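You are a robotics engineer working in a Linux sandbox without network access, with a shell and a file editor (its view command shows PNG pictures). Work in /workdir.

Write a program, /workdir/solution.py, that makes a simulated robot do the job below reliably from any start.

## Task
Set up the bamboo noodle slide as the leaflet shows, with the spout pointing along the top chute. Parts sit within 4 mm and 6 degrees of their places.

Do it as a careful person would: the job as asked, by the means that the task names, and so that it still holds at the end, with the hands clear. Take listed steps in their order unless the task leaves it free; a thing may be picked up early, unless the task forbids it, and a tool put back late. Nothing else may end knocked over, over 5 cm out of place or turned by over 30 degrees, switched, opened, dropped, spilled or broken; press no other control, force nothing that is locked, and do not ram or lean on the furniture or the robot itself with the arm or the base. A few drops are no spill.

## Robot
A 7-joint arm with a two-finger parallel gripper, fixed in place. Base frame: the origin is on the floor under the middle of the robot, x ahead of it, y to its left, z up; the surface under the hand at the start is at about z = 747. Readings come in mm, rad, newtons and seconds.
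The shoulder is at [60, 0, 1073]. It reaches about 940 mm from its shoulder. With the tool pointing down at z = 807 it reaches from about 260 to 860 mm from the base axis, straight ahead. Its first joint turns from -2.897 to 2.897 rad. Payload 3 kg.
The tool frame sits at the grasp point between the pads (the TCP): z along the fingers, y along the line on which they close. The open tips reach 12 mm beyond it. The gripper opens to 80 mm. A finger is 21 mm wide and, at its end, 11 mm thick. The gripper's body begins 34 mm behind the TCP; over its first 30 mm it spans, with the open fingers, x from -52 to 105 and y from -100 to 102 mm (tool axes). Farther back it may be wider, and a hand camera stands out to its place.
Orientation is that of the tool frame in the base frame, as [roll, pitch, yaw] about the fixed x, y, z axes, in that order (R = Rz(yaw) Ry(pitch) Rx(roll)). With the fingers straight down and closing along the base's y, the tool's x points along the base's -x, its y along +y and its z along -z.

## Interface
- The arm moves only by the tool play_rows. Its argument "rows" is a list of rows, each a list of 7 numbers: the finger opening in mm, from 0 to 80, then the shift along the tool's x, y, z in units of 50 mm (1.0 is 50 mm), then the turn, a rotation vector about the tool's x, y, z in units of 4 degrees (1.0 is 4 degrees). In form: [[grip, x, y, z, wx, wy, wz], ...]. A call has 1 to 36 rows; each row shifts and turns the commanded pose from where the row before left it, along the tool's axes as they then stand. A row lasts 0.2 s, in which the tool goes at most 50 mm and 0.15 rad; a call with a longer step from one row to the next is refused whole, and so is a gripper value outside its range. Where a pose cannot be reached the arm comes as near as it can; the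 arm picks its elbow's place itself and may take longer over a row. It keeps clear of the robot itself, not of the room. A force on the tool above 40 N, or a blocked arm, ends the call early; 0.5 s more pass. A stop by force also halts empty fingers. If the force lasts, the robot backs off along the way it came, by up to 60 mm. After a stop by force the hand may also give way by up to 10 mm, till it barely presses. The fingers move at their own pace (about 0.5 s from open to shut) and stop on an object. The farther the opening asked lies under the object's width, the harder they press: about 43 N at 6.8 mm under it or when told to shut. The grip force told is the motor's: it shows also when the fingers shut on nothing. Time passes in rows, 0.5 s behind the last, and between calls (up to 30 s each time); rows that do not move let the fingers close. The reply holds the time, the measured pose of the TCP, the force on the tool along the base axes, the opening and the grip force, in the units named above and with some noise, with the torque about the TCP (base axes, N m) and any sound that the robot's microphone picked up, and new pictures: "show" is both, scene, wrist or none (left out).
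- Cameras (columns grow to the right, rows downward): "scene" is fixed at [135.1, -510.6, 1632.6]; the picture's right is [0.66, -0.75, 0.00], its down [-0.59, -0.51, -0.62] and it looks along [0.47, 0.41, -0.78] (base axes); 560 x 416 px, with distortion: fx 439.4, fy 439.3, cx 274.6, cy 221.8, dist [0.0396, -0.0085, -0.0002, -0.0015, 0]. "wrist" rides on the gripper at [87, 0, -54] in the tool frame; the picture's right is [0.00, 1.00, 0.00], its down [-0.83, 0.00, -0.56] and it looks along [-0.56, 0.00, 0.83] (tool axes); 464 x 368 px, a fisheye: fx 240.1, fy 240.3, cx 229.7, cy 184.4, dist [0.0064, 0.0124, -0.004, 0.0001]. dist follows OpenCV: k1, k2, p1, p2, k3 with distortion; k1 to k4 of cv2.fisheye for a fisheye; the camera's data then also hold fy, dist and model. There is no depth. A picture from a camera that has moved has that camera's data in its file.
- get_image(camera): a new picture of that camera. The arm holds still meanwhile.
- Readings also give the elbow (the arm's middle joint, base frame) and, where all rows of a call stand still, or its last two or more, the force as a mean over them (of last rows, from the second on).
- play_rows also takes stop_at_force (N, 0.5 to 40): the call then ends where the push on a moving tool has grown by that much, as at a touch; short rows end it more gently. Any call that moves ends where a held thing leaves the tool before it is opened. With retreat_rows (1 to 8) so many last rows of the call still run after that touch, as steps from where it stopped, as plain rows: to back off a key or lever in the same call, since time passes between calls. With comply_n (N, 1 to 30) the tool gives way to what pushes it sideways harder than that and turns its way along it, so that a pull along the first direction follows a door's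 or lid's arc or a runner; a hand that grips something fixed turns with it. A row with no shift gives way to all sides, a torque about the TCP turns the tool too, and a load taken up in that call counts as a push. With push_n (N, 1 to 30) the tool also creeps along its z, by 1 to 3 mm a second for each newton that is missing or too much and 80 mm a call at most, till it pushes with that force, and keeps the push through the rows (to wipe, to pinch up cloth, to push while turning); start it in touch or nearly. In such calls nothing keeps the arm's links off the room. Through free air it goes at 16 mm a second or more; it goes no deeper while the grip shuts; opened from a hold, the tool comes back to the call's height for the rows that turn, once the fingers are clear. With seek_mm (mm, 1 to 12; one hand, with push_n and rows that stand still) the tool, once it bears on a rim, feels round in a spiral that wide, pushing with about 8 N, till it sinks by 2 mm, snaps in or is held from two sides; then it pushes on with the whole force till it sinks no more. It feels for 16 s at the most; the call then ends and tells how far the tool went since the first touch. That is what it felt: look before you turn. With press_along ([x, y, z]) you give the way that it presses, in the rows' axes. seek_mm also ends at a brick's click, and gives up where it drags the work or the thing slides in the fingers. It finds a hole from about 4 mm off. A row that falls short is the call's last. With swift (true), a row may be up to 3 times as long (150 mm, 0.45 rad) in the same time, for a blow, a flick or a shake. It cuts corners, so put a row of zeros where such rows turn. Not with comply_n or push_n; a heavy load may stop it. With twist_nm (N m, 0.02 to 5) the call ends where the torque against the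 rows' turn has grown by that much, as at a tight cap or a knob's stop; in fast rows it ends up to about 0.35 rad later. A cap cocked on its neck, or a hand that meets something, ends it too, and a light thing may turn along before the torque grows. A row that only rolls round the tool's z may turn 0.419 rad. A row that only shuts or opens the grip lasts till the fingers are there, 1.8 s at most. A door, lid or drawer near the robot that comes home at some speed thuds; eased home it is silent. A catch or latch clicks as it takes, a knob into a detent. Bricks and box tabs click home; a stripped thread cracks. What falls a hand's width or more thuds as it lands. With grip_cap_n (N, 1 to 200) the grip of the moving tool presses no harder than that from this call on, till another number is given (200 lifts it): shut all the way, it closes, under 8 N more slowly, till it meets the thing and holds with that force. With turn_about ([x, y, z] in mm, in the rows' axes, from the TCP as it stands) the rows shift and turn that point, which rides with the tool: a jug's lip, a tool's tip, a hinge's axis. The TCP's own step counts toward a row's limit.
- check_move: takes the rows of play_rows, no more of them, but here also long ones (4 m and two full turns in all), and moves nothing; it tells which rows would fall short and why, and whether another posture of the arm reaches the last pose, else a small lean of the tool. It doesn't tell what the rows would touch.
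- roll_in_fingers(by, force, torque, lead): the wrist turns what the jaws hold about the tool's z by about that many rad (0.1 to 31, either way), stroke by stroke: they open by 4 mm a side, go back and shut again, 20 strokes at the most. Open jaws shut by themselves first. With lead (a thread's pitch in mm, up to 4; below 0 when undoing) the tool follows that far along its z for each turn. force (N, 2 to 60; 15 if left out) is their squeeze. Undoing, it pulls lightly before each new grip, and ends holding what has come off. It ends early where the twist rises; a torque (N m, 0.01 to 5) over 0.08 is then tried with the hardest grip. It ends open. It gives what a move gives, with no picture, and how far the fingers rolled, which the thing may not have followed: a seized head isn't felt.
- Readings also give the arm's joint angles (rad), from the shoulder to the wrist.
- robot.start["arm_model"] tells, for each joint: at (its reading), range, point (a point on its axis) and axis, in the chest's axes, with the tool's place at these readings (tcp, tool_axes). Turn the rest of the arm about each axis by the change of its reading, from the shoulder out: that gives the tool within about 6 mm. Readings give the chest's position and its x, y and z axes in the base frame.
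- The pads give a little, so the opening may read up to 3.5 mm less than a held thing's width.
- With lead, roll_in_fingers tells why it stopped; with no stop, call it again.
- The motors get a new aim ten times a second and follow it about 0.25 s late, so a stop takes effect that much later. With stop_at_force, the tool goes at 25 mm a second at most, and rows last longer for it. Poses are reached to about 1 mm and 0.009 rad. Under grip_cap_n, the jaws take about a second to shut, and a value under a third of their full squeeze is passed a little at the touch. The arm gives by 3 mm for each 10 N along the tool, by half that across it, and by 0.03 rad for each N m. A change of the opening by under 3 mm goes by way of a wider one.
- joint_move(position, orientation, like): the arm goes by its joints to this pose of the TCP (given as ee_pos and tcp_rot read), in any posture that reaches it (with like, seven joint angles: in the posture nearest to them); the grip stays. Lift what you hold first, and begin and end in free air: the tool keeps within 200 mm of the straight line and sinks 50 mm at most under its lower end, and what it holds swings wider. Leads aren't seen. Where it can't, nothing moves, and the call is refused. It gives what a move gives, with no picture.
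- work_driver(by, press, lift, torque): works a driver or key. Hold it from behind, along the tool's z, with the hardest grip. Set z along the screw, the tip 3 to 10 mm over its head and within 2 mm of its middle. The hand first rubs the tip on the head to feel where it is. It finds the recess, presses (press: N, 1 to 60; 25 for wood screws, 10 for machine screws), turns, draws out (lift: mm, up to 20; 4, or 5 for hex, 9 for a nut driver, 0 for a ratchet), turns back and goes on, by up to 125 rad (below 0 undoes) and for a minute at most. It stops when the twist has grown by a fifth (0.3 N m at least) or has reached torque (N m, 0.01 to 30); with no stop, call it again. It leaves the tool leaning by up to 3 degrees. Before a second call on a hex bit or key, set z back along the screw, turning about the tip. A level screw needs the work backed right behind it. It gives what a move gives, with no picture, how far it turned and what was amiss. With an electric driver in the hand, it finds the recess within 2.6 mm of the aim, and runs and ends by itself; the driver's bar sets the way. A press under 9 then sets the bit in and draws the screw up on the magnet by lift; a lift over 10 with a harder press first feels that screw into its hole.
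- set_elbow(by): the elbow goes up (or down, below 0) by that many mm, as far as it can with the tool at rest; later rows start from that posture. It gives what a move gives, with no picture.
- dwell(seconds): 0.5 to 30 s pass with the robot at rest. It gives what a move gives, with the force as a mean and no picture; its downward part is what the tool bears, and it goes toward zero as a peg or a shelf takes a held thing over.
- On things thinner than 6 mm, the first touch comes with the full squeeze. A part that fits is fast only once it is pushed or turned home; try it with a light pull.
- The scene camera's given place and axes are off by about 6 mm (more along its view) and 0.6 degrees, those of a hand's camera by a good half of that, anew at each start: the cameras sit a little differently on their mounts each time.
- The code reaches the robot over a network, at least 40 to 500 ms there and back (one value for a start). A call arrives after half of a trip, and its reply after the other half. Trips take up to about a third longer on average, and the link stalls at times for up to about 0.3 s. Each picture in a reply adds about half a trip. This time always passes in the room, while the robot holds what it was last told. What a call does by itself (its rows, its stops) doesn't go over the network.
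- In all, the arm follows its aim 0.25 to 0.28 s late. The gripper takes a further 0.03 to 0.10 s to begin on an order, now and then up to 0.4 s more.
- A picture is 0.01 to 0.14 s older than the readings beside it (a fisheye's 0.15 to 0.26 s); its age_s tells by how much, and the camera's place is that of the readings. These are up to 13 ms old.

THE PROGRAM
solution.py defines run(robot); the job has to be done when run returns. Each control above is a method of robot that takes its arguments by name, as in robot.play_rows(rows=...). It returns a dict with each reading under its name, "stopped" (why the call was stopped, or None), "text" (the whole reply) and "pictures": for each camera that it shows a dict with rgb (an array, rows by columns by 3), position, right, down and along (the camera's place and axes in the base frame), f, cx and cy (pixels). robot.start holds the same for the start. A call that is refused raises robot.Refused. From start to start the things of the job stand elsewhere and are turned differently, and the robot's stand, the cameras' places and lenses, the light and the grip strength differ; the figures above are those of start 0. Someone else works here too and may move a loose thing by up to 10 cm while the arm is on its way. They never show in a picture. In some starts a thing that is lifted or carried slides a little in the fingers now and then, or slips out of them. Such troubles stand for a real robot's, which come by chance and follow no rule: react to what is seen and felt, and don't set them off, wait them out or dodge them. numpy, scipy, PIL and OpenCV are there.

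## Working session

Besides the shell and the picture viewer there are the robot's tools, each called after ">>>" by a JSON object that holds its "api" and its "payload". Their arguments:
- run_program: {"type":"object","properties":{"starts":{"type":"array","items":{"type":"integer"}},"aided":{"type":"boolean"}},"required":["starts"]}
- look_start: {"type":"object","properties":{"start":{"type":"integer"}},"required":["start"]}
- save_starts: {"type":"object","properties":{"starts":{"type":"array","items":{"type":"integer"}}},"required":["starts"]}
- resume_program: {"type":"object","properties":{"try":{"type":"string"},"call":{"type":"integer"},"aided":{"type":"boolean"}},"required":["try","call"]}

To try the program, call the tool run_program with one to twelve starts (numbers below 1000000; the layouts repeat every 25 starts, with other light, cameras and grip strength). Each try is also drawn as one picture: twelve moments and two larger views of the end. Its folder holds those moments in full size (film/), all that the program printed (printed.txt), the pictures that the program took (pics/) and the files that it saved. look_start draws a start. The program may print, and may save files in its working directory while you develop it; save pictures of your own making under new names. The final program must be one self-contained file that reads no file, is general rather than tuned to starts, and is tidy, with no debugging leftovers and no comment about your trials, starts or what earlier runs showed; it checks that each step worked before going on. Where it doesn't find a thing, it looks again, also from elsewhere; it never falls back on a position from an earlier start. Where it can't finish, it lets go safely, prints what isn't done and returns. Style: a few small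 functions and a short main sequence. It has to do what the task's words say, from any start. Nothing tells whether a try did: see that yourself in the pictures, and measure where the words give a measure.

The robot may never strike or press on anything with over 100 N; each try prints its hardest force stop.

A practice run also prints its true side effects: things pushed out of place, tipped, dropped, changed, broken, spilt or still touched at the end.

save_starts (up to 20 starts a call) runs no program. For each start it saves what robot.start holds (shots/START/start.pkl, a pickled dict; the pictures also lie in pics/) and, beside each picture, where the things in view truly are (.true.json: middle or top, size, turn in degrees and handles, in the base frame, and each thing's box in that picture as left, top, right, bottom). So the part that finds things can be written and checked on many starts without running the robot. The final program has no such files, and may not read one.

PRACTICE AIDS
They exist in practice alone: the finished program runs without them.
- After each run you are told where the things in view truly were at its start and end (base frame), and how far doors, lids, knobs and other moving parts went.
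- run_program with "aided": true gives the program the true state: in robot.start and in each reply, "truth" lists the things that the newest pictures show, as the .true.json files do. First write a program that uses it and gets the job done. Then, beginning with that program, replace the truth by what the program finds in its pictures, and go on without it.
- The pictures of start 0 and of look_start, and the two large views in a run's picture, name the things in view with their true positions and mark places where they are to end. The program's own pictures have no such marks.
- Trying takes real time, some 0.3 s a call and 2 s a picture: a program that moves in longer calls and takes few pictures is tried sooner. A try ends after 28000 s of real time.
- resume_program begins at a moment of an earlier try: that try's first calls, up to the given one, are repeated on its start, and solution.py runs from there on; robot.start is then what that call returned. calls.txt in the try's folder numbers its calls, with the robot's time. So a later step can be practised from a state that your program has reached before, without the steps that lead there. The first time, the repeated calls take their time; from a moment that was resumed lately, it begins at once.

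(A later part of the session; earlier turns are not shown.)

```bash
cd /workdir; cat src/g_job.py src/a_model.py
```

```text
# ---------------------------------------------------------------- moving a part

HOVER = 55.0
# Where to try after a miss, as seen from the camera: farther, nearer, and to the sides.
NUDGES = [(0, 0), (0, 0), (2.5, 0), (-2.5, 0), (0, 2.5), (0, -2.5), (5, 0), (-5, 0), (9, 0), (-9, 0)]
# How poor a fit has to be for a held part to be sought elsewhere, and where: along, down (mm) and swung (degrees).
SLIDES = [(0.8, list(product((-12, -6, 0, 6, 12), (0, 6), [0]))),
          (0.55, list(product((-8, 0, 8), range(-6, 37, 6), range(-24, 25, 6))))]


def sight(part, view, bench):
    """Brings a part's place up to date from a close picture."""
    seen = refit(part, [view], bench)
    if seen.support < CLEAR and not has_fallen(part):
        seen = best_of([seen, settle(part, [view], bench.things(part), UPRIGHT)])
    if seen.support < FAINT:
        bench.lose(part)
        raise Mishap(f"the {part.shape.name} isn't where it was")
    part.T = seen.thing.T


def backed(T, by):
    """A tool pose drawn upward, the way that the open fingers slide past what stands between them."""
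    return shifted(T, unit(UP - T[2, 1] * T[:3, 1]) * by)


def close_in(arm, bench, move, grip):
    """Brings the open fingers round a part, looking again on the way down."""
    part, arm.opening = move.part, move.hold.opening
    if not arm.cross(backed(move.pick, HOVER), bench.things()):
        raise Mishap(f"no free way to the {part.shape.name}")
    for height in (HOVER, HOVER / 2, 0):
        goal = backed(part.T @ grip, height)
        sight(part, arm.look(goal) if height else arm.look(goal, 4, stop_at_force=8), bench)
        off = untwist(inv(move.pick) @ part.T @ grip)
        if norm(off[:3]) > 12 or norm(off[3:]) > 12 * DEG:
            raise Mishap(f"the {part.shape.name} doesn't stand as planned")
    if norm((part.T @ grip - arm.T)[:3, 3]) > 2.5:
        arm.move(part.T @ grip, 3, stop_at_force=8)


def pick(arm, bench, move):
    """Grips a part and lifts it."""
    part, grip = move.part, inv(move.part.T) @ move.pick
    close_in(arm, bench, move, grip)
    askew = untwist(inv(arm.T) @ part.T @ grip) * [1, 0, 1, 0, 1, 0]
    arm.jaws(0)
    if abs(arm.width - move.hold.width + 1.5) > 3 or arm.width < SHUT:
        arm.jaws(move.hold.opening)
        bench.lose(part)
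        raise Mishap(f"the {part.shape.name} isn't between the fingers")
    arm.load = Thing(part.shape, twist(askew) @ inv(grip))
    arm.move(shifted(arm.T, UP * 30), 8)


def measure(arm, bench, part, view):
    """Finds how the part sits in the fingers, where it may have slid along, slid down or swung."""
    def fitted(T):
        return fit(Thing(part.shape, T), [view], bench.things(part), IN_HAND, (5, 3, 2, 1), view.tool)

    seen = fitted(view.tool @ arm.load.T)
    for doubtful, slides in SLIDES:
        if seen.support < doubtful:
            slid = [fitted(shifted(view.tool @ pose((along, 0, 0), pitch=swing * DEG) @ arm.load.T, -UP * drop))
                    for along, drop, swing in slides]
            best = fitted(best_of(slid).thing.T)
            seen = best if best.support > 1.15 * seen.support else seen
    if seen.support < FAINT:
        raise Mishap(f"the {part.shape.name} can't be seen in the fingers")
    part.T, arm.load.T = seen.thing.T, inv(view.tool) @ seen.thing.T


def bring_over(arm, bench, part, hold, target, above):
    """Carries the held part to above its target, with the hand turned where it has room."""
    others = bench.things(part)
    for _ in range(3):
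        hold = hold._replace(T=inv(arm.load.T))
        _, gap, stand = best_stand(target, part.shape, hold, cloud(others), lift_height(target, others))
        if gap < 1 or not arm.cross(shifted(stand, UP * (above + 20)), others, bench.extent):
            raise Mishap(f"no room to set the {part.shape.name} down")
        measure(arm, bench, part, arm.look())
        slide = untwist(arm.load.T @ hold.T)
        if norm(slide[:3]) < 6 and norm(slide[3:]) < 4 * DEG:
            return stand @ inv(hold.T)
    raise Mishap(f"the {part.shape.name} keeps sliding")


def align(arm, bench, part, spot, above):
    """Lowers the held part to just over a spot in the board's frame, seeing both in one picture.

    Gives the tool's pose that seats the part.
    """
    target = bench.board.T @ spot
    for extra in (12, 6, 2, 0, 0):
        view = arm.look(shifted(target @ inv(arm.load.T), UP * (above + extra)), 20)
        measure(arm, bench, part, view)
        expected, target = target, bench.follow_board([view]) @ spot
        if norm((target - expected)[:3, 3]) > 15:
            raise Mishap("the board has moved")
        error = untwist(inv(part.T) @ shifted(target, UP * (above + extra)))
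        if extra < 10 and norm(error[:2]) < 1 and norm(error[3:]) < 0.012:
            break
    return target @ inv(arm.load.T)


def insert(arm, seated, slack):
    """Feeds the held part down by touch, giving way to the socket's chamfer. Tells whether it got there."""
    for _ in range(3):
        arm.play(arm.line(shifted(arm.aim, UP * (seated[2, 3] - 4 - arm.aim[2, 3])), 2), stop_at_force=5, comply_n=1.5)
        if arm.width < SHUT:
            raise Mishap("the part slipped out")
        height = arm.T[2, 3]
        if height - seated[2, 3] < slack:
            return True
        arm.play([], still=12, push_n=7, comply_n=1.5, press_along=(-arm.T[2, :3]).tolist())
        if height - arm.T[2, 3] < 1.5:
            break
    return False


def seen_seated(arm, bench, part, *spots):
    """A chute can reach its depth with one foot still on top of a peg."""
    view = arm.look()
    measure(arm, bench, part, view)
    board = bench.follow_board([view])
    return any(sits(part, board @ spot) for spot in spots)


def put(arm, bench, part, hold, target):
    """Sets the held part into its place, lets go and looks at it."""
    socket = target[2, 3] > TABLE_Z + 2 and target[2, 2] > 0.9
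    stacked = target[2, 3] > TABLE_Z + 50
    above = 18 if stacked else 24
    spot = inv(bench.board.T) @ bring_over(arm, bench, part, hold, target, above)
    for nudge in NUDGES:
        aim = shifted(spot, pose(yaw=heading(inv(bench.board.T) @ arm.T @ DOWNWARD))[:3, :2] @ nudge)
        if insert(arm, align(arm, bench, part, aim, above), 4 if socket else 8):
            if not stacked or seen_seated(arm, bench, part, spot, aim):
                break
        arm.play(arm.line(shifted(arm.T, UP * 20), 4), comply_n=2)
    else:
        raise Mishap(f"the {part.shape.name} doesn't go in")
    arm.load, part.T = None, bench.board.T @ spot
    arm.jaws(hold.opening)
    if distance(placed(fingers(hold.opening), backed(arm.T, 15)), part.points()).min() < -2:
        arm.move(arm.T @ pose(-UP * 30), 8)
    view = arm.look(backed(arm.T, HOVER), 12)
    bench.follow_board([view])
    sight(part, view, bench)
    if sits(part, bench.board.T @ spot):
        part.T = bench.board.T @ spot


def let_go(arm):
    """Lowers whatever the fingers still hold until it rests, opens them and lifts the hand."""
    if arm.load and arm.width > SHUT:
        arm.play(arm.line(shifted(arm.T, UP * (TABLE_Z + 15 - arm.T[2, 3])), 3), stop_at_force=4)
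        arm.jaws(min(80.0, arm.width + 14))
    arm.load = None
    arm.play(arm.line(backed(arm.T, 40), 10))


def take_back(arm, bench, move, origin):
    """Returns a held part to where it was picked up: by sight if that works, else by touch."""
    part = move.part
    with suppress(Mishap):
        if arm.width > SHUT:
            put(arm, bench, part, move.hold, origin)
    with suppress(Mishap):
        if arm.load and arm.width > SHUT:
            arm.cross(shifted(move.pick, UP * HOVER), bench.things(part), bench.extent)
    if arm.load:
        part.T = arm.T @ arm.load.T
        bench.lose(part)


def carry(arm, bench, move):
    """Takes a part to its target. If that fails, it goes back where it was or is noted as lost."""
    part, origin = move.part, move.part.T
    part.moves += 1
    try:
        pick(arm, bench, move)
        origin = part.T
        put(arm, bench, part, move.hold, move.target)
    except Mishap:
        if arm.load:
            take_back(arm, bench, move, origin)
        let_go(arm)
        part.failed_holds += (move.hold.T,)
        raise
    finally:
        if has_fallen(part):
            bench.lose(part)  # only a look from several sides tells where its ends are


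# ---------------------------------------------------------------- choosing the next move

PATIENCE = 18  # moves and mishaps in a row that finish no step
TIGHT, ROOMY = 1, 7  # gaps round the hand that will just do, and that are enough
FARTHEST = 800.0  # how far out a part may be left to wait


def ways_to_rest(part):
    """Level poses on the table, a quarter turn apart: from upright to the one with the side up that is up now."""
    if not has_fallen(part):
        return [np.eye(4)]
    if part.shape in CHUTES:
        side = np.copysign(90 * DEG, part.T[2, 1])
        turns = [pose(roll=side), pose(roll=np.pi) @ pose(pitch=-CHUTE_SLOPE)][:1 + (part.T[2, 2] < -0.5)]
    else:
        turns = [pose(pitch=-90 * DEG) @ pose(yaw=-np.arctan2(part.T[2, 1], part.T[2, 0]))]
    return [np.eye(4)] + [resting(part.shape, turn) for turn in turns]


def free_spots(bench, shape, others, rest=np.eye(4)):
    """Poses in which a part can wait, on the open table or else in the holder; the roomiest first."""
    lying = rest[2, 2] < 0.7
    turns = range(0, 360, 30) if lying else range(0, 360, 45) if shape in TURN_MATTERS else [0]
    few, nearest, spots = apply(rest, shape.points[::len(shape.points) // 16]), KDTree(cloud(others)[:, :2]), []
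    for x, y, turn in product(range(-560, 561, 40), range(-120, 401, 40), turns):
        at = apply(bench.board.T, (x, y, 0))
        T = pose(at, np.arctan2(at[1], at[0]) + turn * DEG)
        own = apply(T, few)[:, :2]
        gap = min(nearest.query(own, distance_upper_bound=130)[0].min(), margin(bench.extent, own) + 5, 130)
        if gap > 30 and norm(at[:2]) < FARTHEST:
            spots.append((gap - 0.25 * abs(norm(at[:2]) - 600), turn, T @ rest))
    chosen = {turn: [] for turn in turns}
    for _, turn, T in sorted(spots, key=lambda spot: -spot[0]):
        if all(norm(T[:3, 3] - at) > 70 for at in chosen[turn]) and len(chosen[turn]) < 16:
            chosen[turn].append(T[:3, 3])
            yield T
    if shape in POSTS and not lying:
        yield from (T for T in bench.slots if vacant(T, others))


def gap_of(chain):
    return min(move.gap for move in chain)


def first_roomy(chains):
    """The first chain of plans with enough room, or else the roomiest that will do, or None.

    Each time that a part has been moved, less room is asked for its last move.
    """
    tight = []
    for chain in chains:
        if gap_of(chain) >= max(TIGHT, ROOMY - 1.5 * chain[-1].part.moves):
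            return chain
        tight += [chain] * int(gap_of(chain) >= TIGHT)
    return max(tight, key=lambda chain: gap_of(chain) - len(chain), default=None)


def by_stages(to, shape, stages, others):
    """A chain of plans through the poses, if the later ones can be done."""
    onward = []
    for spot, goal in zip(stages, stages[1:]):
        onward.append(planner(Thing(shape, spot), others)(goal))
        if onward[-1].gap < TIGHT:
            return onward
    return [to(stages[0]), *onward]


def ways(bench, part, target, others):
    """Chains of plans that take a part to a target or, if there is none or the part lies, stand it on the table."""
    to, shape, turns = planner(part, others, rough=True), part.shape, ways_to_rest(part)
    if target is not None:
        yield [planner(part, others)(target)]
    if to(part.T).gap < TIGHT:
        return
    last = [] if target is None or has_fallen(part) else [target]
    for i, rest in enumerate(turns):
        for spot in free_spots(bench, shape, others, rest):
            yield by_stages(to, shape, [spot @ inv(rest) @ turn for turn in turns[i::-1]] + last, others)


def in_the_way(thing, chain):
    points = cloud([thing])
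    return any(hand_room([move.pick, move.place], move.hold.opening, points).min() < min(move.gap, ROOMY) - 0.01
               or distance(placed(move.part.shape.solids, move.target), points).min() < 30
               or covered(move.part.T, move.part.shape, [thing]) for move in chain)


def blockers(bench, part, target):
    """The few things that keep a part from its target, and the chain of plans that works without them."""
    built, others, found = list(filter(None, bench.placed())), list(bench.fixtures), []
    chain = first_roomy(ways(bench, part, target, others))
    loose = sorted((t for t in bench.parts if t not in built), key=lambda t: (-t.moves, t.shape.height))
    for thing in built + loose:
        if chain and thing is not part:
            other = first_roomy(ways(bench, part, target, others + [thing])) if in_the_way(thing, chain) else chain
            if other and (thing in built or gap_of(other) > min(gap_of(chain), ROOMY) - 2):
                chain, others = other, others + [thing]
            else:
                found.append(thing)
    return (built[-1:] if set(found) & set(built) else found[::-1]), chain


def ways_to_make_room(bench, part, target, depth=2):
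    """Plans that move aside what blocks a part, or what blocks that in turn. Steps are undone from the last."""
    found, chain = blockers(bench, part, target)
    if chain and not found and depth > 1:
        yield chain
    for thing in found:
        others = bench.things(thing)
        to = planner(thing, others, rough=True)
        yield from ([to(spot)] for spot in free_spots(bench, thing.shape, others)
                    if not in_the_way(Thing(thing.shape, spot), chain))
    for thing in found * (depth > 1):
        yield from ways_to_make_room(bench, thing, None, depth - 1)


def strays(part):
    """Whether a loose part has tipped or come to rest on top of something."""
    return part.T[2, 2] < 0.99 or part.T[2, 3] > TABLE_Z + HOLDER_FLOOR + 2.5


def next_move(bench):
    """The plan for the first step that isn't done, or for what has to be moved before it."""
    built = bench.placed()
    shape, spot = STEPS[built.index(None)]
    loose, target = [t for t in bench.parts if t not in built], bench.board.T @ spot
    part = max((t for t in loose if t.shape is shape or strays(t)),
               key=lambda t: (strays(t), t.shape is shape and min(planner(t, bench.things(t))(target).gap, 20)))
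    target = target if part.shape is shape else None
    chain = first_roomy(one_after_another(ways(bench, part, target, bench.things(part)),
                                          ways_to_make_room(bench, part, target)))
    if not chain:
        raise Defeat(f"no way to move the {part.shape.name}")
    return chain[0]


def build(arm, bench):
    """Does the first step that isn't done, again and again, until all are and a last look agrees."""
    in_doubt, most_done, rounds_left = False, 0, PATIENCE
    while rounds_left:
< truncated lines 338-341 >
...            review(bench, look_at(arm, spots_of(bench.board, ROUNDS[0]), bench.things()))
            while bench.lost:
                find_again(arm, bench, max(bench.lost, key=lambda t: t.shape.size))
            if None in bench.placed():
                carry(arm, bench, next_move(bench))
            else:
                review(bench, look_at(arm, spots_of(bench.board, OVER_BOARD), bench.things()))
                if not bench.lost:
                    return
        except Mishap as mishap:
            print(f"Trying again: {mishap}")
            in_doubt = not bench.lost
        done = len(STEPS) - bench.placed().count(None)
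        most_done, rounds_left = max(most_done, done), PATIENCE if done > most_done else rounds_left - 1
    raise Defeat("no headway")


def run(robot):
    arm, bench = Arm(robot), None
    try:
        bench = survey(arm)
        build(arm, bench)
        print("The slide is set up.")
    except (Defeat, Mishap, robot.Refused) as reason:
        placed = bench.placed() if bench else [None] * len(STEPS)
        undone = [shape.name for (shape, _), part in zip(STEPS, placed) if part is None]
        print(f"Stopped: {reason}. Not set up: {', '.join(undone) or 'nothing, but the last look failed'}.")
        with suppress(robot.Refused):
            let_go(arm)
"""Sets up the bamboo noodle slide in the leaflet's order.

Parts are found by fitting their outlines to the hand camera's pictures. Each is gripped where the
hand has room, measured in the fingers, fed into its place by touch and looked at again.
Lengths are in mm, angles in rad, and a pose is a 4 x 4 matrix in the base frame.
"""
from collections import Counter, namedtuple
from contextlib import suppress
from dataclasses import dataclass
from functools import cache
from itertools import chain as one_after_another, islice, product

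import cv2
import numpy as np
from numpy.linalg import inv, norm
from scipy.spatial import KDTree
from scipy.spatial.transform import Rotation

# ---------------------------------------------------------------- geometry

UP = np.array([0.0, 0.0, 1.0])
DEG = np.pi / 180


def pose(at=(0, 0, 0), yaw=0.0, pitch=0.0, roll=0.0):
    T = np.eye(4)
    T[:3, :3] = Rotation.from_euler("xyz", [roll, pitch, yaw]).as_matrix()
    T[:3, 3] = at
    return T


def twist(six):
    """The pose made of a shift and a rotation vector."""
    T = pose(six[:3])
    T[:3, :3] = Rotation.from_rotvec(six[3:]).as_matrix()
    return T


def untwist(T):
    return np.r_[T[:3, 3], Rotation.from_matrix(T[:3, :3]).as_rotvec()]


def shifted(T, by):
    out = T.copy()
    out[..., :3, 3] += by
    return out


def apply(T, points):
    return np.asarray(points, float) @ T[:3, :3].T + T[:3, 3]


def unit(v):
    return v / (norm(v, axis=-1, keepdims=True) + 1e-9)


def heading(T):
    return np.arctan2(T[1, 0], T[0, 0])


def wrap(angle):
    return (angle + np.pi) % (2 * np.pi) - np.pi


def dot(a, b):
    return (a * b).sum(axis=-1)


def angle_between(a, b):
    return np.arccos(np.clip(dot(unit(a), unit(b)), -1, 1))


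def spaced(lo, hi, step):
    """Middles of equal cells that fill a range."""
    n = max(1, round((hi - lo) / step))
    return lo + (np.arange(n) + 0.5) * (hi - lo) / n


# A solid is a box, cut down to the space between two cylinders about its own z axis.
Solid = namedtuple("Solid", "T lo hi outer inner wall cap")
NO_LIMIT = 1e4


def box(lo, hi, colour=None, T=np.eye(4)):
    return Solid(T, np.array(lo, float), np.array(hi, float), NO_LIMIT, 0.0, colour, colour)


def tube(outer, inner, z0, z1, wall=None, cap=None, T=np.eye(4), cut=NO_LIMIT):
    lo, hi = [-min(cut, outer), -outer, z0], [outer, outer, z1]
    return Solid(T, np.array(lo, float), np.array(hi, float), outer, inner, wall, cap)


def placed(solids, T):
    return [s._replace(T=T @ s.T) for s in solids]


def distance(solids, points):
    """Distance of each point from the nearest solid, below zero inside one."""
    best = np.full(len(points), np.inf)
    for s in solids:
        p = s.T[:3, :3].T @ (points - s.T[:3, 3]).T
        d = np.maximum(s.lo[:, None] - p, p - s.hi[:, None])
        if s.outer < NO_LIMIT:
            r = np.hypot(p[0], p[1])
            d[0] = np.maximum(d[0], np.maximum(r - s.outer, s.inner - r) if s.inner else r - s.outer)
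            d[1] = -NO_LIMIT
        best = np.minimum(best, norm(np.maximum(d, 0), axis=0) + np.minimum(d.max(axis=0), 0))
    return best


def hidden(solids, eye, points):
    """Which points have a solid between them and the eye."""
    length = norm(points - eye, axis=1)
    rays = (points - eye) / length[:, None]
    covered = np.zeros(len(points), bool)
    for s in solids:
        o, d = (eye - s.T[:3, 3]) @ s.T[:3, :3], s.T[:3, :3].T @ rays.T + 1e-9
        a, b = (s.lo - o)[:, None] / d, (s.hi - o)[:, None] / d
        t0, t1 = np.maximum(np.minimum(a, b).max(axis=0), 0), np.minimum(np.maximum(a, b).min(axis=0), length - 1)
        if (t1 <= t0).all():
            continue
        flat = d[0] ** 2 + d[1] ** 2
        middle = -(o[:2] @ d[:2]) / flat
        miss = o[:2] @ o[:2] - flat * middle ** 2
        halves = [np.sqrt(np.maximum(r * r - miss, 0) / flat) for r in (s.outer - 0.4, s.inner)]
        chords = [np.maximum(np.minimum(t1, middle + h) - np.maximum(t0, middle - h), 0) for h in halves]
        covered |= chords[0] - chords[1] > 0.5
    return covered


# ---------------------------------------------------------------- the things

# Colours as log(green / red), log(blue / green), both taken against the board's, with their
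# spreads, and whether such a face may also end where it gets darker, or lighter.
PINE, CREAM, GREEN, STRAW, CEDAR, PEG, PAPER, GLOSS, WALNUT = range(9)
COLOURS = np.array([[0.00, 0.00, 0.11, 0.16, 1, 0],
                    [0.05, -0.06, 0.10, 0.20, 1, 0],
                    [0.25, -0.58, 0.15, 0.32, 0, 0],
                    [-0.06, -0.30, 0.08, 0.17, 1, 0],
                    [-0.18, -0.12, 0.14, 0.18, 1, 0],
                    [-0.07, -0.08, 0.11, 0.20, 1, 0],
                    [0.09, 0.16, 0.07, 0.12, 1, 0],
                    [0.27, -0.38, 0.14, 0.45, 1, 1],
                    [-0.15, -0.03, 0.08, 0.14, 1, 1]])


def ring_rows(radius, z, inward, normal, colour, step, centre=(0, 0)):
    """Outline rows along a circle; the two directions are given as (outward, upward) parts."""
    a = spaced(0, 2 * np.pi, min(step / radius, 0.4))
    out = np.c_[np.cos(a), np.sin(a), 0 * a]
    return np.c_[out * radius + [*centre, z], out * inward[0] + UP * inward[1],
                 out * normal[0] + UP * normal[1], 0 * a + colour]


def face_rows(s, axis, side, colour, step):
    """Outline rows along the four borders of one face of a box."""
    rows, axes, ends = [], np.eye(3), {-1: s.lo, 1: s.hi}
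    for across, end in product({0, 1, 2} - {axis}, (-1, 1)):
        along = 3 - axis - across
        for t in spaced(s.lo[along], s.hi[along], step):
            p = axes[axis] * ends[side] + axes[across] * ends[end] + axes[along] * t
            rows.append(np.r_[p, -end * axes[across], side * axes[axis], colour])
    return np.array(rows)


def outline(s, step):
    """A solid's sharp borders: point, direction into the face, the face's normal, its colour."""
    rows = [np.zeros((0, 10))]
    if s.outer == NO_LIMIT and s.cap is not None:
        rows.append(face_rows(s, 2, 1, s.cap, step))
    elif s.outer < NO_LIMIT:
        for z, side in ((s.lo[2], -1), (s.hi[2], 1)):
            if s.wall is not None:
                rows.append(ring_rows(s.outer, z, (0, -side), (1, 0), s.wall, step))
            for radius, way in ((s.outer, -1), (s.inner, 1)):
                if radius and s.cap is not None:
                    rows.append(ring_rows(radius, z, (way, 0), (0, side), s.cap, step))
    return kept_rows(s, np.vstack(rows))


def kept_rows(s, rows):
    """Those of a solid's own rows that its cut leaves, in the frame that it stands in."""
    return turned_rows(s.T, rows[rows[:, 0] >= s.lo[0] - 1e-6])


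def turned_rows(T, rows):
    R = T[:3, :3].T
    return np.hstack([apply(T, rows[:, :3]), rows[:, 3:6] @ R, rows[:, 6:9] @ R, rows[:, 9:]])


def flanks(s, eye, step):
    """Outline rows along the two lines where a round wall turns away from the eye."""
    e = apply(inv(s.T), eye)
    away = norm(e[:2])
    if s.wall is None or away - s.outer < 0.2 * max(e[2] - s.hi[2], s.lo[2] - e[2], 1):
        return np.zeros((0, 10))
    zs = spaced(s.lo[2], s.hi[2], step)
    side = np.repeat([-1, 1], len(zs))
    a = np.arctan2(e[1], e[0]) + side * np.arccos(s.outer / away)
    x, y, o = np.cos(a), np.sin(a), 0 * a
    rows = np.transpose([x * s.outer, y * s.outer, np.tile(zs, 2), -x, -y, o, side * y, -side * x, o, o + s.wall])
    return kept_rows(s, rows)


def skin(s, step):
    """Points spread over a solid's outside."""
    lines = [np.linspace(a, b, int((b - a) / step) + 2) for a, b in zip(s.lo, s.hi)]
    if s.outer == NO_LIMIT:
        p = np.array(list(product(*lines)))
        return apply(s.T, p[((p == s.lo) | (p == s.hi)).any(axis=1)])
    a = np.linspace(0, 2 * np.pi, 4 * int(s.outer * 1.6 / step + 2), endpoint=False)
    rings = [(s.outer, z) for z in lines[2]] + [(s.inner, s.hi[2])] * bool(s.inner)
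    p = np.vstack([np.c_[r * np.cos(a), r * np.sin(a), 0 * a + z] for r, z in rings])
    return apply(s.T, p[p[:, 0] >= s.lo[0] - 1e-6])


class Shape:
    """A kind of thing. Its origin is the middle of its foot and its z points up."""

    def __init__(self, name, solids, step=3.0, coarse=7.0, extra=()):
        self.name, self.solids, self.step = name, solids, step
        rows = np.vstack([outline(s, step) for s in solids] + list(extra))
        self.rows = rows[distance(solids, rows[:, :3] + 0.5 * rows[:, 3:6] + 0.5 * rows[:, 6:9]) > 0]
        self.points = np.vstack([skin(s, coarse) for s in solids])
        self.height = self.points[:, 2].max()
        self.middle = UP * self.height / 2
        self.size = norm(self.points - self.middle, axis=1).max()


TABLE_Z, BOARD_THICK, BOARD_BEVEL = 747.0, 26.0, 1.4
POST_RADIUS, PEG_LENGTH = 13.0, 12.0
CHUTE_SLOPE, CHUTE_RIM = 3.45 * DEG, 52.5


def on_table(T):
    """The upright pose on the table with the same place and heading."""
    return pose((*T[:2, 3], TABLE_Z), heading(T))


def post_shape(name, height):
    shoulder = height - PEG_LENGTH
    node = np.arange(35, shoulder, 46)[-1]
    solids = [tube(POST_RADIUS, 0, 0, shoulder, GREEN, GLOSS),
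              tube(5, 0, shoulder, height - 1, PEG), tube(4.4, 0, shoulder, height, None, PEG)]
    return Shape(name + " post", solids,
                 extra=[ring_rows(13.6, node + 0.7 * side, (0, side), (1, 0), GLOSS, 3) for side in (-1, 1)])


def cup_shape(name, height, *more):
    return Shape(name, [tube(24, 20, 0, height, GREEN, CREAM), tube(22, 0, -0.55, 5), *more])


def chute_shape(name, length, feet, cut=4):
    """Water runs along x, from the closed end to the open one."""
    end, rim = length / 2, pose((1.4, 0, CHUTE_RIM), pitch=CHUTE_SLOPE)
    axis, closed_end = rim @ pose(-UP * cut, pitch=90 * DEG), pose(apply(rim, (-end, 0, 0)) - UP * cut, pitch=90 * DEG)
    arcs = [(axis, ring_rows(20, end, (0, -1), (-1, 0), CREAM, 3)),
            (axis, ring_rows(24, end, (-1, 0), (0, 1), CREAM, 3)),
            (closed_end, ring_rows(24.5, 0, (-1, 0), (0, -1), CREAM, 3))]
    extra = [turned_rows(T, rows[rows[:, 0] > 0]) for T, rows in arcs]
    walls = np.vstack([face_rows(box((-end, -24, -1), (end, 24, 0)), 1, side, GREEN, 4) for side in (-1, 1)])
    extra.append(turned_rows(rim, walls[walls[:, 5] < 0]))
    blocks = [box((x - 14, -25, 0), (x + 14, 25, 38 - x * CHUTE_SLOPE)) for x in (-feet, feet)]
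    extra += [face_rows(block, *face, CEDAR, 4) for block in blocks for face in ((1, -1), (1, 1), (2, -1))]
    solids = [tube(24, 20, -end + 2, end, GREEN, T=axis, cut=cut), tube(20, 0, -end + 3, -end + 7, T=axis, cut=cut),
              box((-end, -24, -1), (end, -20, 0), CREAM, rim), box((-end, 20, -1), (end, 24, 0), CREAM, rim),
              box((-end + 3, -20, -1), (-end + 7, 20, 0), CREAM, rim)]
    return Shape(name, solids + blocks, step=4.0, extra=extra)


TUB = Shape("tub", [tube(52, 47.2, 0, 50, None, CEDAR), tube(50, 0, 0, 6)])
SIEVE = Shape("sieve", [tube(56, 52, 28, 42, STRAW, STRAW), tube(44, 38, 14, 28), tube(37, 0, 0, 14)])
CUP = cup_shape("dipping cup", 55)
SPOUT_CUP = cup_shape("spout cup", 78, tube(5, 0, 24, 62, STRAW, STRAW, pose(UP * 32.5, pitch=97 * DEG)))
SHORTEST, SHORT, TALL, TALLEST = POSTS = [
    post_shape(*kind) for kind in (("shortest", 70), ("short", 116), ("tall", 162), ("tallest", 212))]
LONG_CHUTE, SHORT_CHUTE = CHUTES = chute_shape("long chute", 270, 60), chute_shape("short chute", 170, 40)
TURN_MATTERS = (*CHUTES, SPOUT_CUP)

TABLE = Shape("table", [box((-600, -350, -1), (600, 350, 0), WALNUT)], step=15.0, coarse=100.0)
HOLES = ([(-125, -55, 53), (-20, 3, 25), (60, 3, 25)]
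         + [(x, y, 13.5) for x, y in ((-20, -70), (100, -70), (145, -15), (145, 65), (60, 75), (-60, 75), (-170, 75))])
BOARD = Shape("board", [box((-200, -120, 0), (200, 120, BOARD_THICK - BOARD_BEVEL), PINE)], step=8.0, coarse=10.0,
              extra=[ring_rows(r, BOARD_THICK - BOARD_BEVEL, (1, 0), (0, 1), PINE, 5.0, (x, y)) for x, y, r in HOLES])
HOLDER, HOLDER_FLOOR = Shape("holder", [box((-195, -24, 0), (195, 24, 20))], coarse=10.0), 4.0
HOLDER_SLOTS = [pose((x, 0, HOLDER_FLOOR)) for x in range(-168, 169, 56)]
LEAFLET_LEAN, LEAFLET_SLANT = 28 * DEG, 297.0
LEAFLET = Shape("leaflet", [box((-210, 0, -2), (210, LEAFLET_SLANT, 0), PAPER, pose(roll=90 * DEG - LEAFLET_LEAN))],
                step=8.0, coarse=12.0)


def fingers(opening):
    """The two fingers in the tool frame, thicker towards their roots."""
    parts = []
    for side, (z0, z1, thick) in product((-1, 1), ((0, 12, 12), (-12, 0, 17), (-23, -12, 22), (-34, -23, 27))):
        y0, y1 = sorted((side * opening / 2, side * (opening / 2 + thick)))
        parts.append(box((-10.5, y0, z0), (10.5, y1, z1)))
    return parts


PALM_SEEN = box((-23, -102, -55), (23, 102, -36))
HAND = [box((-23, -102, -55), (23, 102, -34)), box((-32, -102, -105), (32, 102, -55)),
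        box((-53, -18, -92), (-20, 18, -45)), box((72, -14, -80), (108, 14, -40)), box((20, -6, -105), (90, 6, -60)),
        box((-44, -92, -150), (44, 92, -105)), tube(52, 0, -290, -105)]

# The leaflet's steps: the part, its place on the board, its height over the sockets' floor and its turn.
SOCKET_FLOOR = 8.0
STEPS = [(shape, pose((x, y, SOCKET_FLOOR + z), turn * DEG)) for shape, x, y, z, turn in (
    (TUB, -125, -55, 0, 0), (SIEVE, -125, -55, 22, 0), (CUP, -20, 3, 0, 0), (CUP, 60, 3, 0, 0),
    (SHORTEST, -20, -70, 0, 0), (SHORTEST, 100, -70, 0, 0), (SHORT, 145, -15, 0, 0), (SHORT, 145, 65, 0, 0),
    (TALL, 60, 75, 0, 0), (TALL, -60, 75, 0, 0), (TALLEST, -170, 75, 0, 0),
    (LONG_CHUTE, 40, -70, 58, 180), (SHORT_CHUTE, 145, 25, 104, -90), (LONG_CHUTE, 0, 75, 150, 0),
    (SPOUT_CUP, -170, 75, 200, 0))]
```

```bash
cd /workdir; cat ed.py; cat t77.py; cat t18.py; cat x6.py | head -60; cat build.py; sed -n 333,345p src/g_job.py
```

```text
def sub(p,old,new,cnt=1):
    s=open(p).read();assert old in s,(p,old);open(p,'w').write(s.replace(old,new) if cnt==0 else s.replace(old,new,cnt))
def between(p,a,b,new):
    s=open(p).read();i=s.index(a);j=s.index(b,i) if b else len(s);open(p,'w').write(s[:i]+new+s[j:])
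A,B,C,D,E,F,G=('/workdir/src/'+n+'.py' for n in ('a_model','b_view','c_find','d_plan','e_arm','f_survey','g_job'))
from dev import *
L=pickle.load(open('runs/038_start227/log.pkl','rb'));b,cam=state('038_start227/state378')
for k in range(366,379):
    r=L[k][2];T=tool_pose(r);p=posture(T)
    print(k,T[:3,3],'ease',ease(T).round(1),'stretch',p.stretch.round(),'swivel',np.degrees(p.swivel).round(),'roll',np.degrees(p.roll).round(),'polar',np.degrees(polar(T)[3:]).round(),np.degrees(r['joint angles'] if 'joint angles' in r else r.get('joint_angles',r.get('joints'))).round())
print(r.keys())
for up in range(0,260,20):
    U=shifted(T,UP*up);p=posture(U);print(up,ease(U).round(1),np.degrees([p.swivel,p.roll,angle_between(p.wrist[:3,0],U[:3,2])]).round())
from dev import *
def bench_of(s):
    b,P,leaf=layout(s);bench=Bench(b);bench.parts=list(P)
    bench.fixtures+=[leaf,holder_of([t for t in P if t.shape in POSTS[1:]])]
    bench.slots=[bench.fixtures[-1].T@T for T in HOLDER_SLOTS];y=min((-90,-45),key=lambda a:abs(a*DEG-heading(b.T)))*DEG
    bench.extent=cv2.convexHull(Thing(TABLE,pose(b.T[:3,3],y)@pose((0,195,0))).points()[:, :2].astype(np.float32));return bench
def dry(bench,steps=30,every=False):
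    out=[];n=0
    try:
        for n in range(steps):
            placed=bench.placed()
            if None not in placed: break
            shape,spot=STEPS[placed.index(None)]
            move=next_move(bench);part,T=move.part,move.target
            r=route(shifted(move.pick,UP*30),shifted(move.place,UP*40),HAND+fingers(move.hold.width)+placed_(part.shape.solids,inv(move.hold.T)),cloud(bench.things(part)))
            final=np.allclose(T,bench.board.T@spot)
            c=np.degrees(polar(move.pick)[4:6]).round()
            if every or not final or move.gap<11 or r is None or abs(c[0])>30: out.append(('' if final else 'lay ' if T[2,2]<.7 else 'park ')+f"{part.shape.name.replace(' post','')}:{move.gap:.0f}/{c[0]:.0f}"+(f"/r{c[1]:.0f}" if c[1] else '')+(' NOROUTE' if r is None else ''))
            part.T=T;part.moves+=1
        else: out.append('...')
    except Defeat as e: out.append('DEFEAT '+str(e))
    return out
placed_=placed
if __name__=='__main__':
  for s in map(int,sys.argv[1:]):
    t0=time.time();out=dry(bench_of(s));print(s,round(time.time()-t0),'s',' | '.join(out),flush=True)
# dev: which off-centre holds let a long chute swing?
def _exp(robot):
    arm=Arm(robot);bench=survey(arm)
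    part=max((t for t in bench.parts if t.shape is LONG_CHUTE),key=lambda t:planner(t,bench.things(t))(t.T).gap)
    others=bench.things(part);to=planner(part,others)
    def tilt():
        c=[t for t in arm.reading['truth'] if t['name']=='long bamboo chute'];return min(c,key=lambda t:norm(arm.T[:3,3]-t['centre']))['tilt']
    def safely(f):
        for _ in range(4):
            try: return f()
            except Mishap:
                while bench.lost: find_again(arm,bench,bench.lost[0])
    while bench.placed()[1] is None: safely(lambda:carry(arm,bench,next_move(bench)))
    others=bench.things(part)
    safely(lambda:carry(arm,bench,next(m for m in (planner(part,others)(s) for s in free_spots(bench,part.shape,others) if abs(np.sin(heading(s)-np.arctan2(s[1,3],s[0,3])))<0.1) if m.gap>15)))
    arm.play([],still=1,grip_cap_n=17)
    todo=[(x,l,dz) for x,dz in ((66,-5),(-66,-5),(54,-5),(50,0)) for l in (0,12,-12,24,-24)]+[(66,-33,-5),(66,33,-5),(90,0,0),(90,-24,0),(-90,12,0),(66,24,-3),(66,-24,-3),(66,0,-3),(66,24,-7),(66,-24,-7)]
    for x,lean,dz in todo:
        try:
            T=pose((x,0,CHUTE_RIM-3-x*CHUTE_SLOPE+dz),0 if abs(wrap(heading(part.T)-np.arctan2(part.T[1,3],part.T[0,3])))<1.5 else np.pi)@hand_pose((0,0,0),0,lean*DEG)
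            hold=Hold(T,70,49,0);m=Plan(part,part.T,hold,part.T@T,part.T@T,30);REC.say('   ease',ease(m.pick),hand_room([m.pick],70,cloud(others)))
            if hand_room([m.pick],70,cloud(others))[0]<1: continue
            pick(arm,bench,m);F,w=arm.reading['finger_force'],arm.width;arm.look();a=tilt();low=shifted(arm.aim,-UP*30);top=shifted(arm.aim,UP*70)
            arm.move(top,35);arm.move(top@pose((0,0,0)),35);arm.move(shifted(top,[0,60,0]),35);arm.look(top,35);b=tilt()
            REC.say('EXP',x,'lean',lean,'(toward +x)' if T[0,2]>0 else '(toward -x)',dz,'F',F,'w',w,'tilt low',a,'high',b,'moment',arm.reading['moment'])
            arm.move(low,8);arm.load=None;arm.jaws(70);sight(part,arm.look(backed(arm.T,HOVER),12),bench)
        except Mishap as e:
            let_go(arm);bench.lose(part);find_again(arm,bench,part)
_run=_exp
import sys,glob
parts=[open(f).read() for f in sorted(glob.glob('/workdir/src/*.py'))]
for f in sys.argv[1:]:
    parts.append('\n\n'+open('/workdir/'+f).read().replace("exec(open('/workdir/spies.py').read()) if False else None\nSPIES\n",open('/workdir/spies.py').read()))
open('/workdir/solution.py','w').write(''.join(parts))
compile(''.join(parts),'solution.py','exec')

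def build(arm, bench):
    """Does the first step that isn't done, again and again, until all are and a last look agrees."""
    in_doubt, most_done, rounds_left = False, 0, PATIENCE
    while rounds_left:
        try:
            if in_doubt:
                in_doubt = False
                review(bench, look_at(arm, spots_of(bench.board, ROUNDS[0]), bench.things()))
            while bench.lost:
                find_again(arm, bench, max(bench.lost, key=lambda t: t.shape.size))
            if None in bench.placed():
                carry(arm, bench, next_move(bench))
```

```bash
cd /workdir; cat wrap.py; cat dev.py; cat x3.py; tail -5 runs/038_start227/calls.txt
```

```text
# ---- dev wrapper
import pickle,time,traceback,functools
np.set_printoptions(precision=1,suppress=True,linewidth=200)
NAMES={'socket board':BOARD,'shortest bamboo post':SHORTEST,'short bamboo post':SHORT,'tall bamboo post':TALL,'tallest bamboo post':TALLEST,'long bamboo chute':LONG_CHUTE,'short bamboo chute':SHORT_CHUTE,'bamboo dipping cup':CUP,'bamboo spout cup':SPOUT_CUP,'small cedar tub':TUB,'woven noodle sieve':SIEVE}
class Rec:
    def __init__(s,robot):
        s.r=robot;s.start=robot.start;s.log=[('start',{},s.slim(robot.start))];s.Refused=robot.Refused;s.out=open('trace.txt','w');s.npic=0;s.last=robot.start;s.t0=time.process_time()
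    def slim(s,r):
        r=dict(r);r['pictures']={k:{a:b for a,b in p.items() if a!='rgb'} for k,p in r.get('pictures',{}).items()};return r
    def say(s,*a): print(*a,file=s.out,flush=True)
    def __getattr__(s,name):
        def f(**kw):
            r=getattr(s.r,name)(**kw);s.log.append((name,kw,s.slim(r)))
            if r.get('pictures'): s.npic+=1
            if 'ee_pos' in r:
                s.last=r
                o={k:v for k,v in kw.items() if k not in('rows','show','press_along')}
                s.say(f"  #{len(s.log)-1} n{len(kw.get('rows',[]))}",o or '',np.array(r['ee_pos']),'F',np.array(r['wrist_force']),'w',r['gripper_width'],f"pic{s.npic}" if r.get('pictures') else '',r['stopped'] or '',[l for l in r['text'].split('\n') if l.split(':')[0] not in ('t','ee_pos','tcp_rot','wrist_force','moment','gripper_width','finger_force','joint angles','elbow',"joints allow a turn about the tool's z of",'chest position','chest axes','mean force','stopped') and not l.startswith(('stopped','picture'))] or '')
            return r
        return f
REC=None
def truth_err(part):
    c=[t for t in REC.last.get('truth',[]) if NAMES.get(t['name']) is part.shape]
    if not c: return ''
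    m=apply(part.T,(part.shape.points.min(0)+part.shape.points.max(0))/2)
    t=min(c,key=lambda t:norm(m-t['centre']))
    return f"est-true {m-t['centre']} tilt {np.degrees(np.arccos(min(1,part.T[2,2]))):.1f}/{t['tilt']}"+(f" yaw {np.degrees(wrap(heading(part.T)-t['yaw']*DEG)):.1f}" if part.shape in (*CHUTES,SPOUT_CUP,BOARD) else '')
def spy(name,before=None,after=None):
    f=globals()[name]
    @functools.wraps(f)
    def g(*a,**k):
        if before: before(*a,**k)
        r=f(*a,**k)
        if after: after(r,*a,**k)
        return r
    globals()[name]=g
LASTFIT=[]
spy('fit',after=lambda r,*a,**k:(LASTFIT.append(r),LASTFIT.__delitem__(slice(0,-4))))
exec(open('/workdir/spies.py').read()) if False else None
SPIES
_run=run
def run(robot):
    global REC
    REC=Rec(robot);LINES=set()
    try:
        import sys;M=sys.monitoring;me=run.__code__.co_filename
        def hit(code,line):
            if code.co_filename==me: LINES.add(line)
            return M.DISABLE
        M.use_tool_id(4,'cov');M.register_callback(4,M.events.LINE,hit);M.set_events(4,M.events.LINE)
    except Exception as e: REC.say('no coverage',e)
    try: _run(REC)
    except Exception:
        REC.say(traceback.format_exc());print(traceback.format_exc().strip().split(chr(10))[-1])
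    finally:
        print('cpu',round(time.process_time()-REC.t0));pickle.dump(REC.log,open('log.pkl','wb'));pickle.dump(LINES,open('lines.pkl','wb'))
import pickle,glob,sys,time,os
for f in sorted(glob.glob('/workdir/src/*.py')):
    exec(compile(open(f).read(),f,'exec'))
np.set_printoptions(precision=2,suppress=True,linewidth=170)
NAMES={'socket board':BOARD,'shortest bamboo post':SHORTEST,'short bamboo post':SHORT,'tall bamboo post':TALL,'tallest bamboo post':TALLEST,'long bamboo chute':LONG_CHUTE,'short bamboo chute':SHORT_CHUTE,'bamboo dipping cup':CUP,'bamboo spout cup':SPOUT_CUP,'small cedar tub':TUB,'woven noodle sieve':SIEVE}
def true_things(tr):
    return [Thing(NAMES[t['name']],pose((*t['centre'][:2],t['foot_top_z'][0]),t['yaw']*DEG)) for t in tr if t['name'] in NAMES]
def overlay(view,things,others=(),sc=3,crop=True,reach=2,size=None):
    im=cv2.resize(view.lens['rgb'][:,:,::-1],None,fx=sc,fy=sc,interpolation=cv2.INTER_CUBIC);U=[]
    for t in things:
        rows=visible_rows(t,view,[s for o in others if o is not t for s in o.solids()])
        if not len(rows): continue
        off,cl,fo=find_edges(view,rows,reach);uv=(view.project(rows[:,:3])+.5)*sc-.5;U.append(uv)
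        for u,o,c in zip(uv,off,cl):
            cv2.circle(im,tuple(np.round(u*4).astype(int)),4,(0,0,255) if c<.25 else (255,0,0) if abs(o)<1.2 else (255,0,255),-1,cv2.LINE_AA,2)
    if crop and U:
        U=np.vstack(U);lo=np.maximum(U.min(0)-25,0).astype(int);hi=(U.max(0)+25).astype(int);im=im[lo[1]:hi[1],lo[0]:hi[0]]
    im=im[::-1,::-1] if view.fisheye else im
    if size:
        k=min(size[0]/im.shape[1],size[1]/im.shape[0]);im=cv2.resize(im,None,fx=k,fy=k,interpolation=cv2.INTER_AREA)
        o=np.zeros((size[1],size[0],3),'u1');o[:im.shape[0],:im.shape[1]]=im[:size[1],:size[0]];im=o
    return np.ascontiguousarray(im)
def sheet(ims,nc,name='v/a.png'):
    ims=list(ims)
    while len(ims)%nc: ims.append(ims[0]*0)
    cv2.imwrite('/workdir/'+name,np.vstack([np.hstack(ims[i:i+nc]) for i in range(0,len(ims),nc)]))
LEAF={0:(347,235,-2),1:(307,307,14),2:(324,287,-10),3:(247,293,1),4:(308,272,3),5:(269,294,-1),6:(341,303,5),7:(317,234,5),9:(284,245,-5),14:(320,266,1),17:(383,250,1),24:(334,268,2)}
def fixed_truth(tr):
    TT=true_things(tr)
    for t in TT:
        if t.shape is SPOUT_CUP: t.T=t.T@pose((-19,0,0))
    return TT
def layout(s):
    import tl
    TT=fixed_truth(tl.things(s%25));b=[t for t in TT if t.shape is BOARD][0]
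    x,y,a=LEAF.get(s%25,(320,265,0))
    return b,[t for t in TT if t is not b],Thing(LEAFLET,b.T@pose((x,y,0),a*DEG))
def load(run):
    d=glob.glob(f'/workdir/runs/{run}*')[0];L=pickle.load(open(d+'/log.pkl','rb'))
    if not glob.glob(d+'/pics/*.png'):
        L=pickle.load(open(f'/workdir/keep/{os.path.basename(d)}.pkl','rb'))
        for _,_,r in L:
            for p in r['pictures'].values():
                if 'png' in p: p['rgb']=cv2.imdecode(p['png'],1)
        return L
    for cam in ('wrist','scene'):
        files=iter(sorted(glob.glob(f'{d}/pics/*_{cam}.png')))
        for _,_,r in L:
            if cam in r['pictures']: r['pictures'][cam]['rgb']=cv2.imread(next(files))[:,:,::-1].copy()
    return L
def state(path):
    d=pickle.load(open(glob.glob('/workdir/runs/'+path+'.pkl')[0],'rb'));S={s.name:s for s in (*KIT,BOARD,HOLDER,LEAFLET)}
    fx=[Thing(S[n],T) for n,T in d['fix']];b=Bench(fx[0]);b.fixtures=fx;b.parts=[Thing(S[n],T) for n,T in d['parts']];b.extent=d['extent'];b.slots=[fx[-1].T@T for T in HOLDER_SLOTS]
    cam=Camera();cam.mount,cam.tint=d['mount'],d['tint'];return b,cam
# dev: drop things on purpose in transit
import random
_cross=Arm.cross;DROPS=[0];RNG=random.Random(int(time.time()*1000)+id(DROPS))
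def _cross2(s,goal,things,extent=None):
    if s.load and norm((goal-s.T)[:2,3])>60 and DROPS[0]<4 and RNG.random()<DROP_P.get(s.load.shape.name.split()[-1],0):
        DROPS[0]+=1
        solids = HAND + fingers(max(s.width, s.opening)) + s.load.solids()
        way = route(s.aim, goal, solids, cloud(things),s.load,extent);k=RNG.randint(1,len(way))
        s.play(way[:k]);REC.say('DROP',s.load.shape.name,k,'of',len(way),'foot height',round((s.T@s.load.T)[2,3]-747))
        s.jaws(min(80,s.width+8));s.play([],still=2);s.jaws(0);raise Mishap('dropped on purpose')
    return _cross(s,goal,things,extent)
Arm.cross=_cross2
DROP_P=dict(tub=.25,sieve=.25,cup=.15,post=.1,chute=.5)
374 724.3 s play_rows
375 727.8 s play_rows
376 729.0 s play_rows
377 731.1 s play_rows
378 733.1 s play_rows
```

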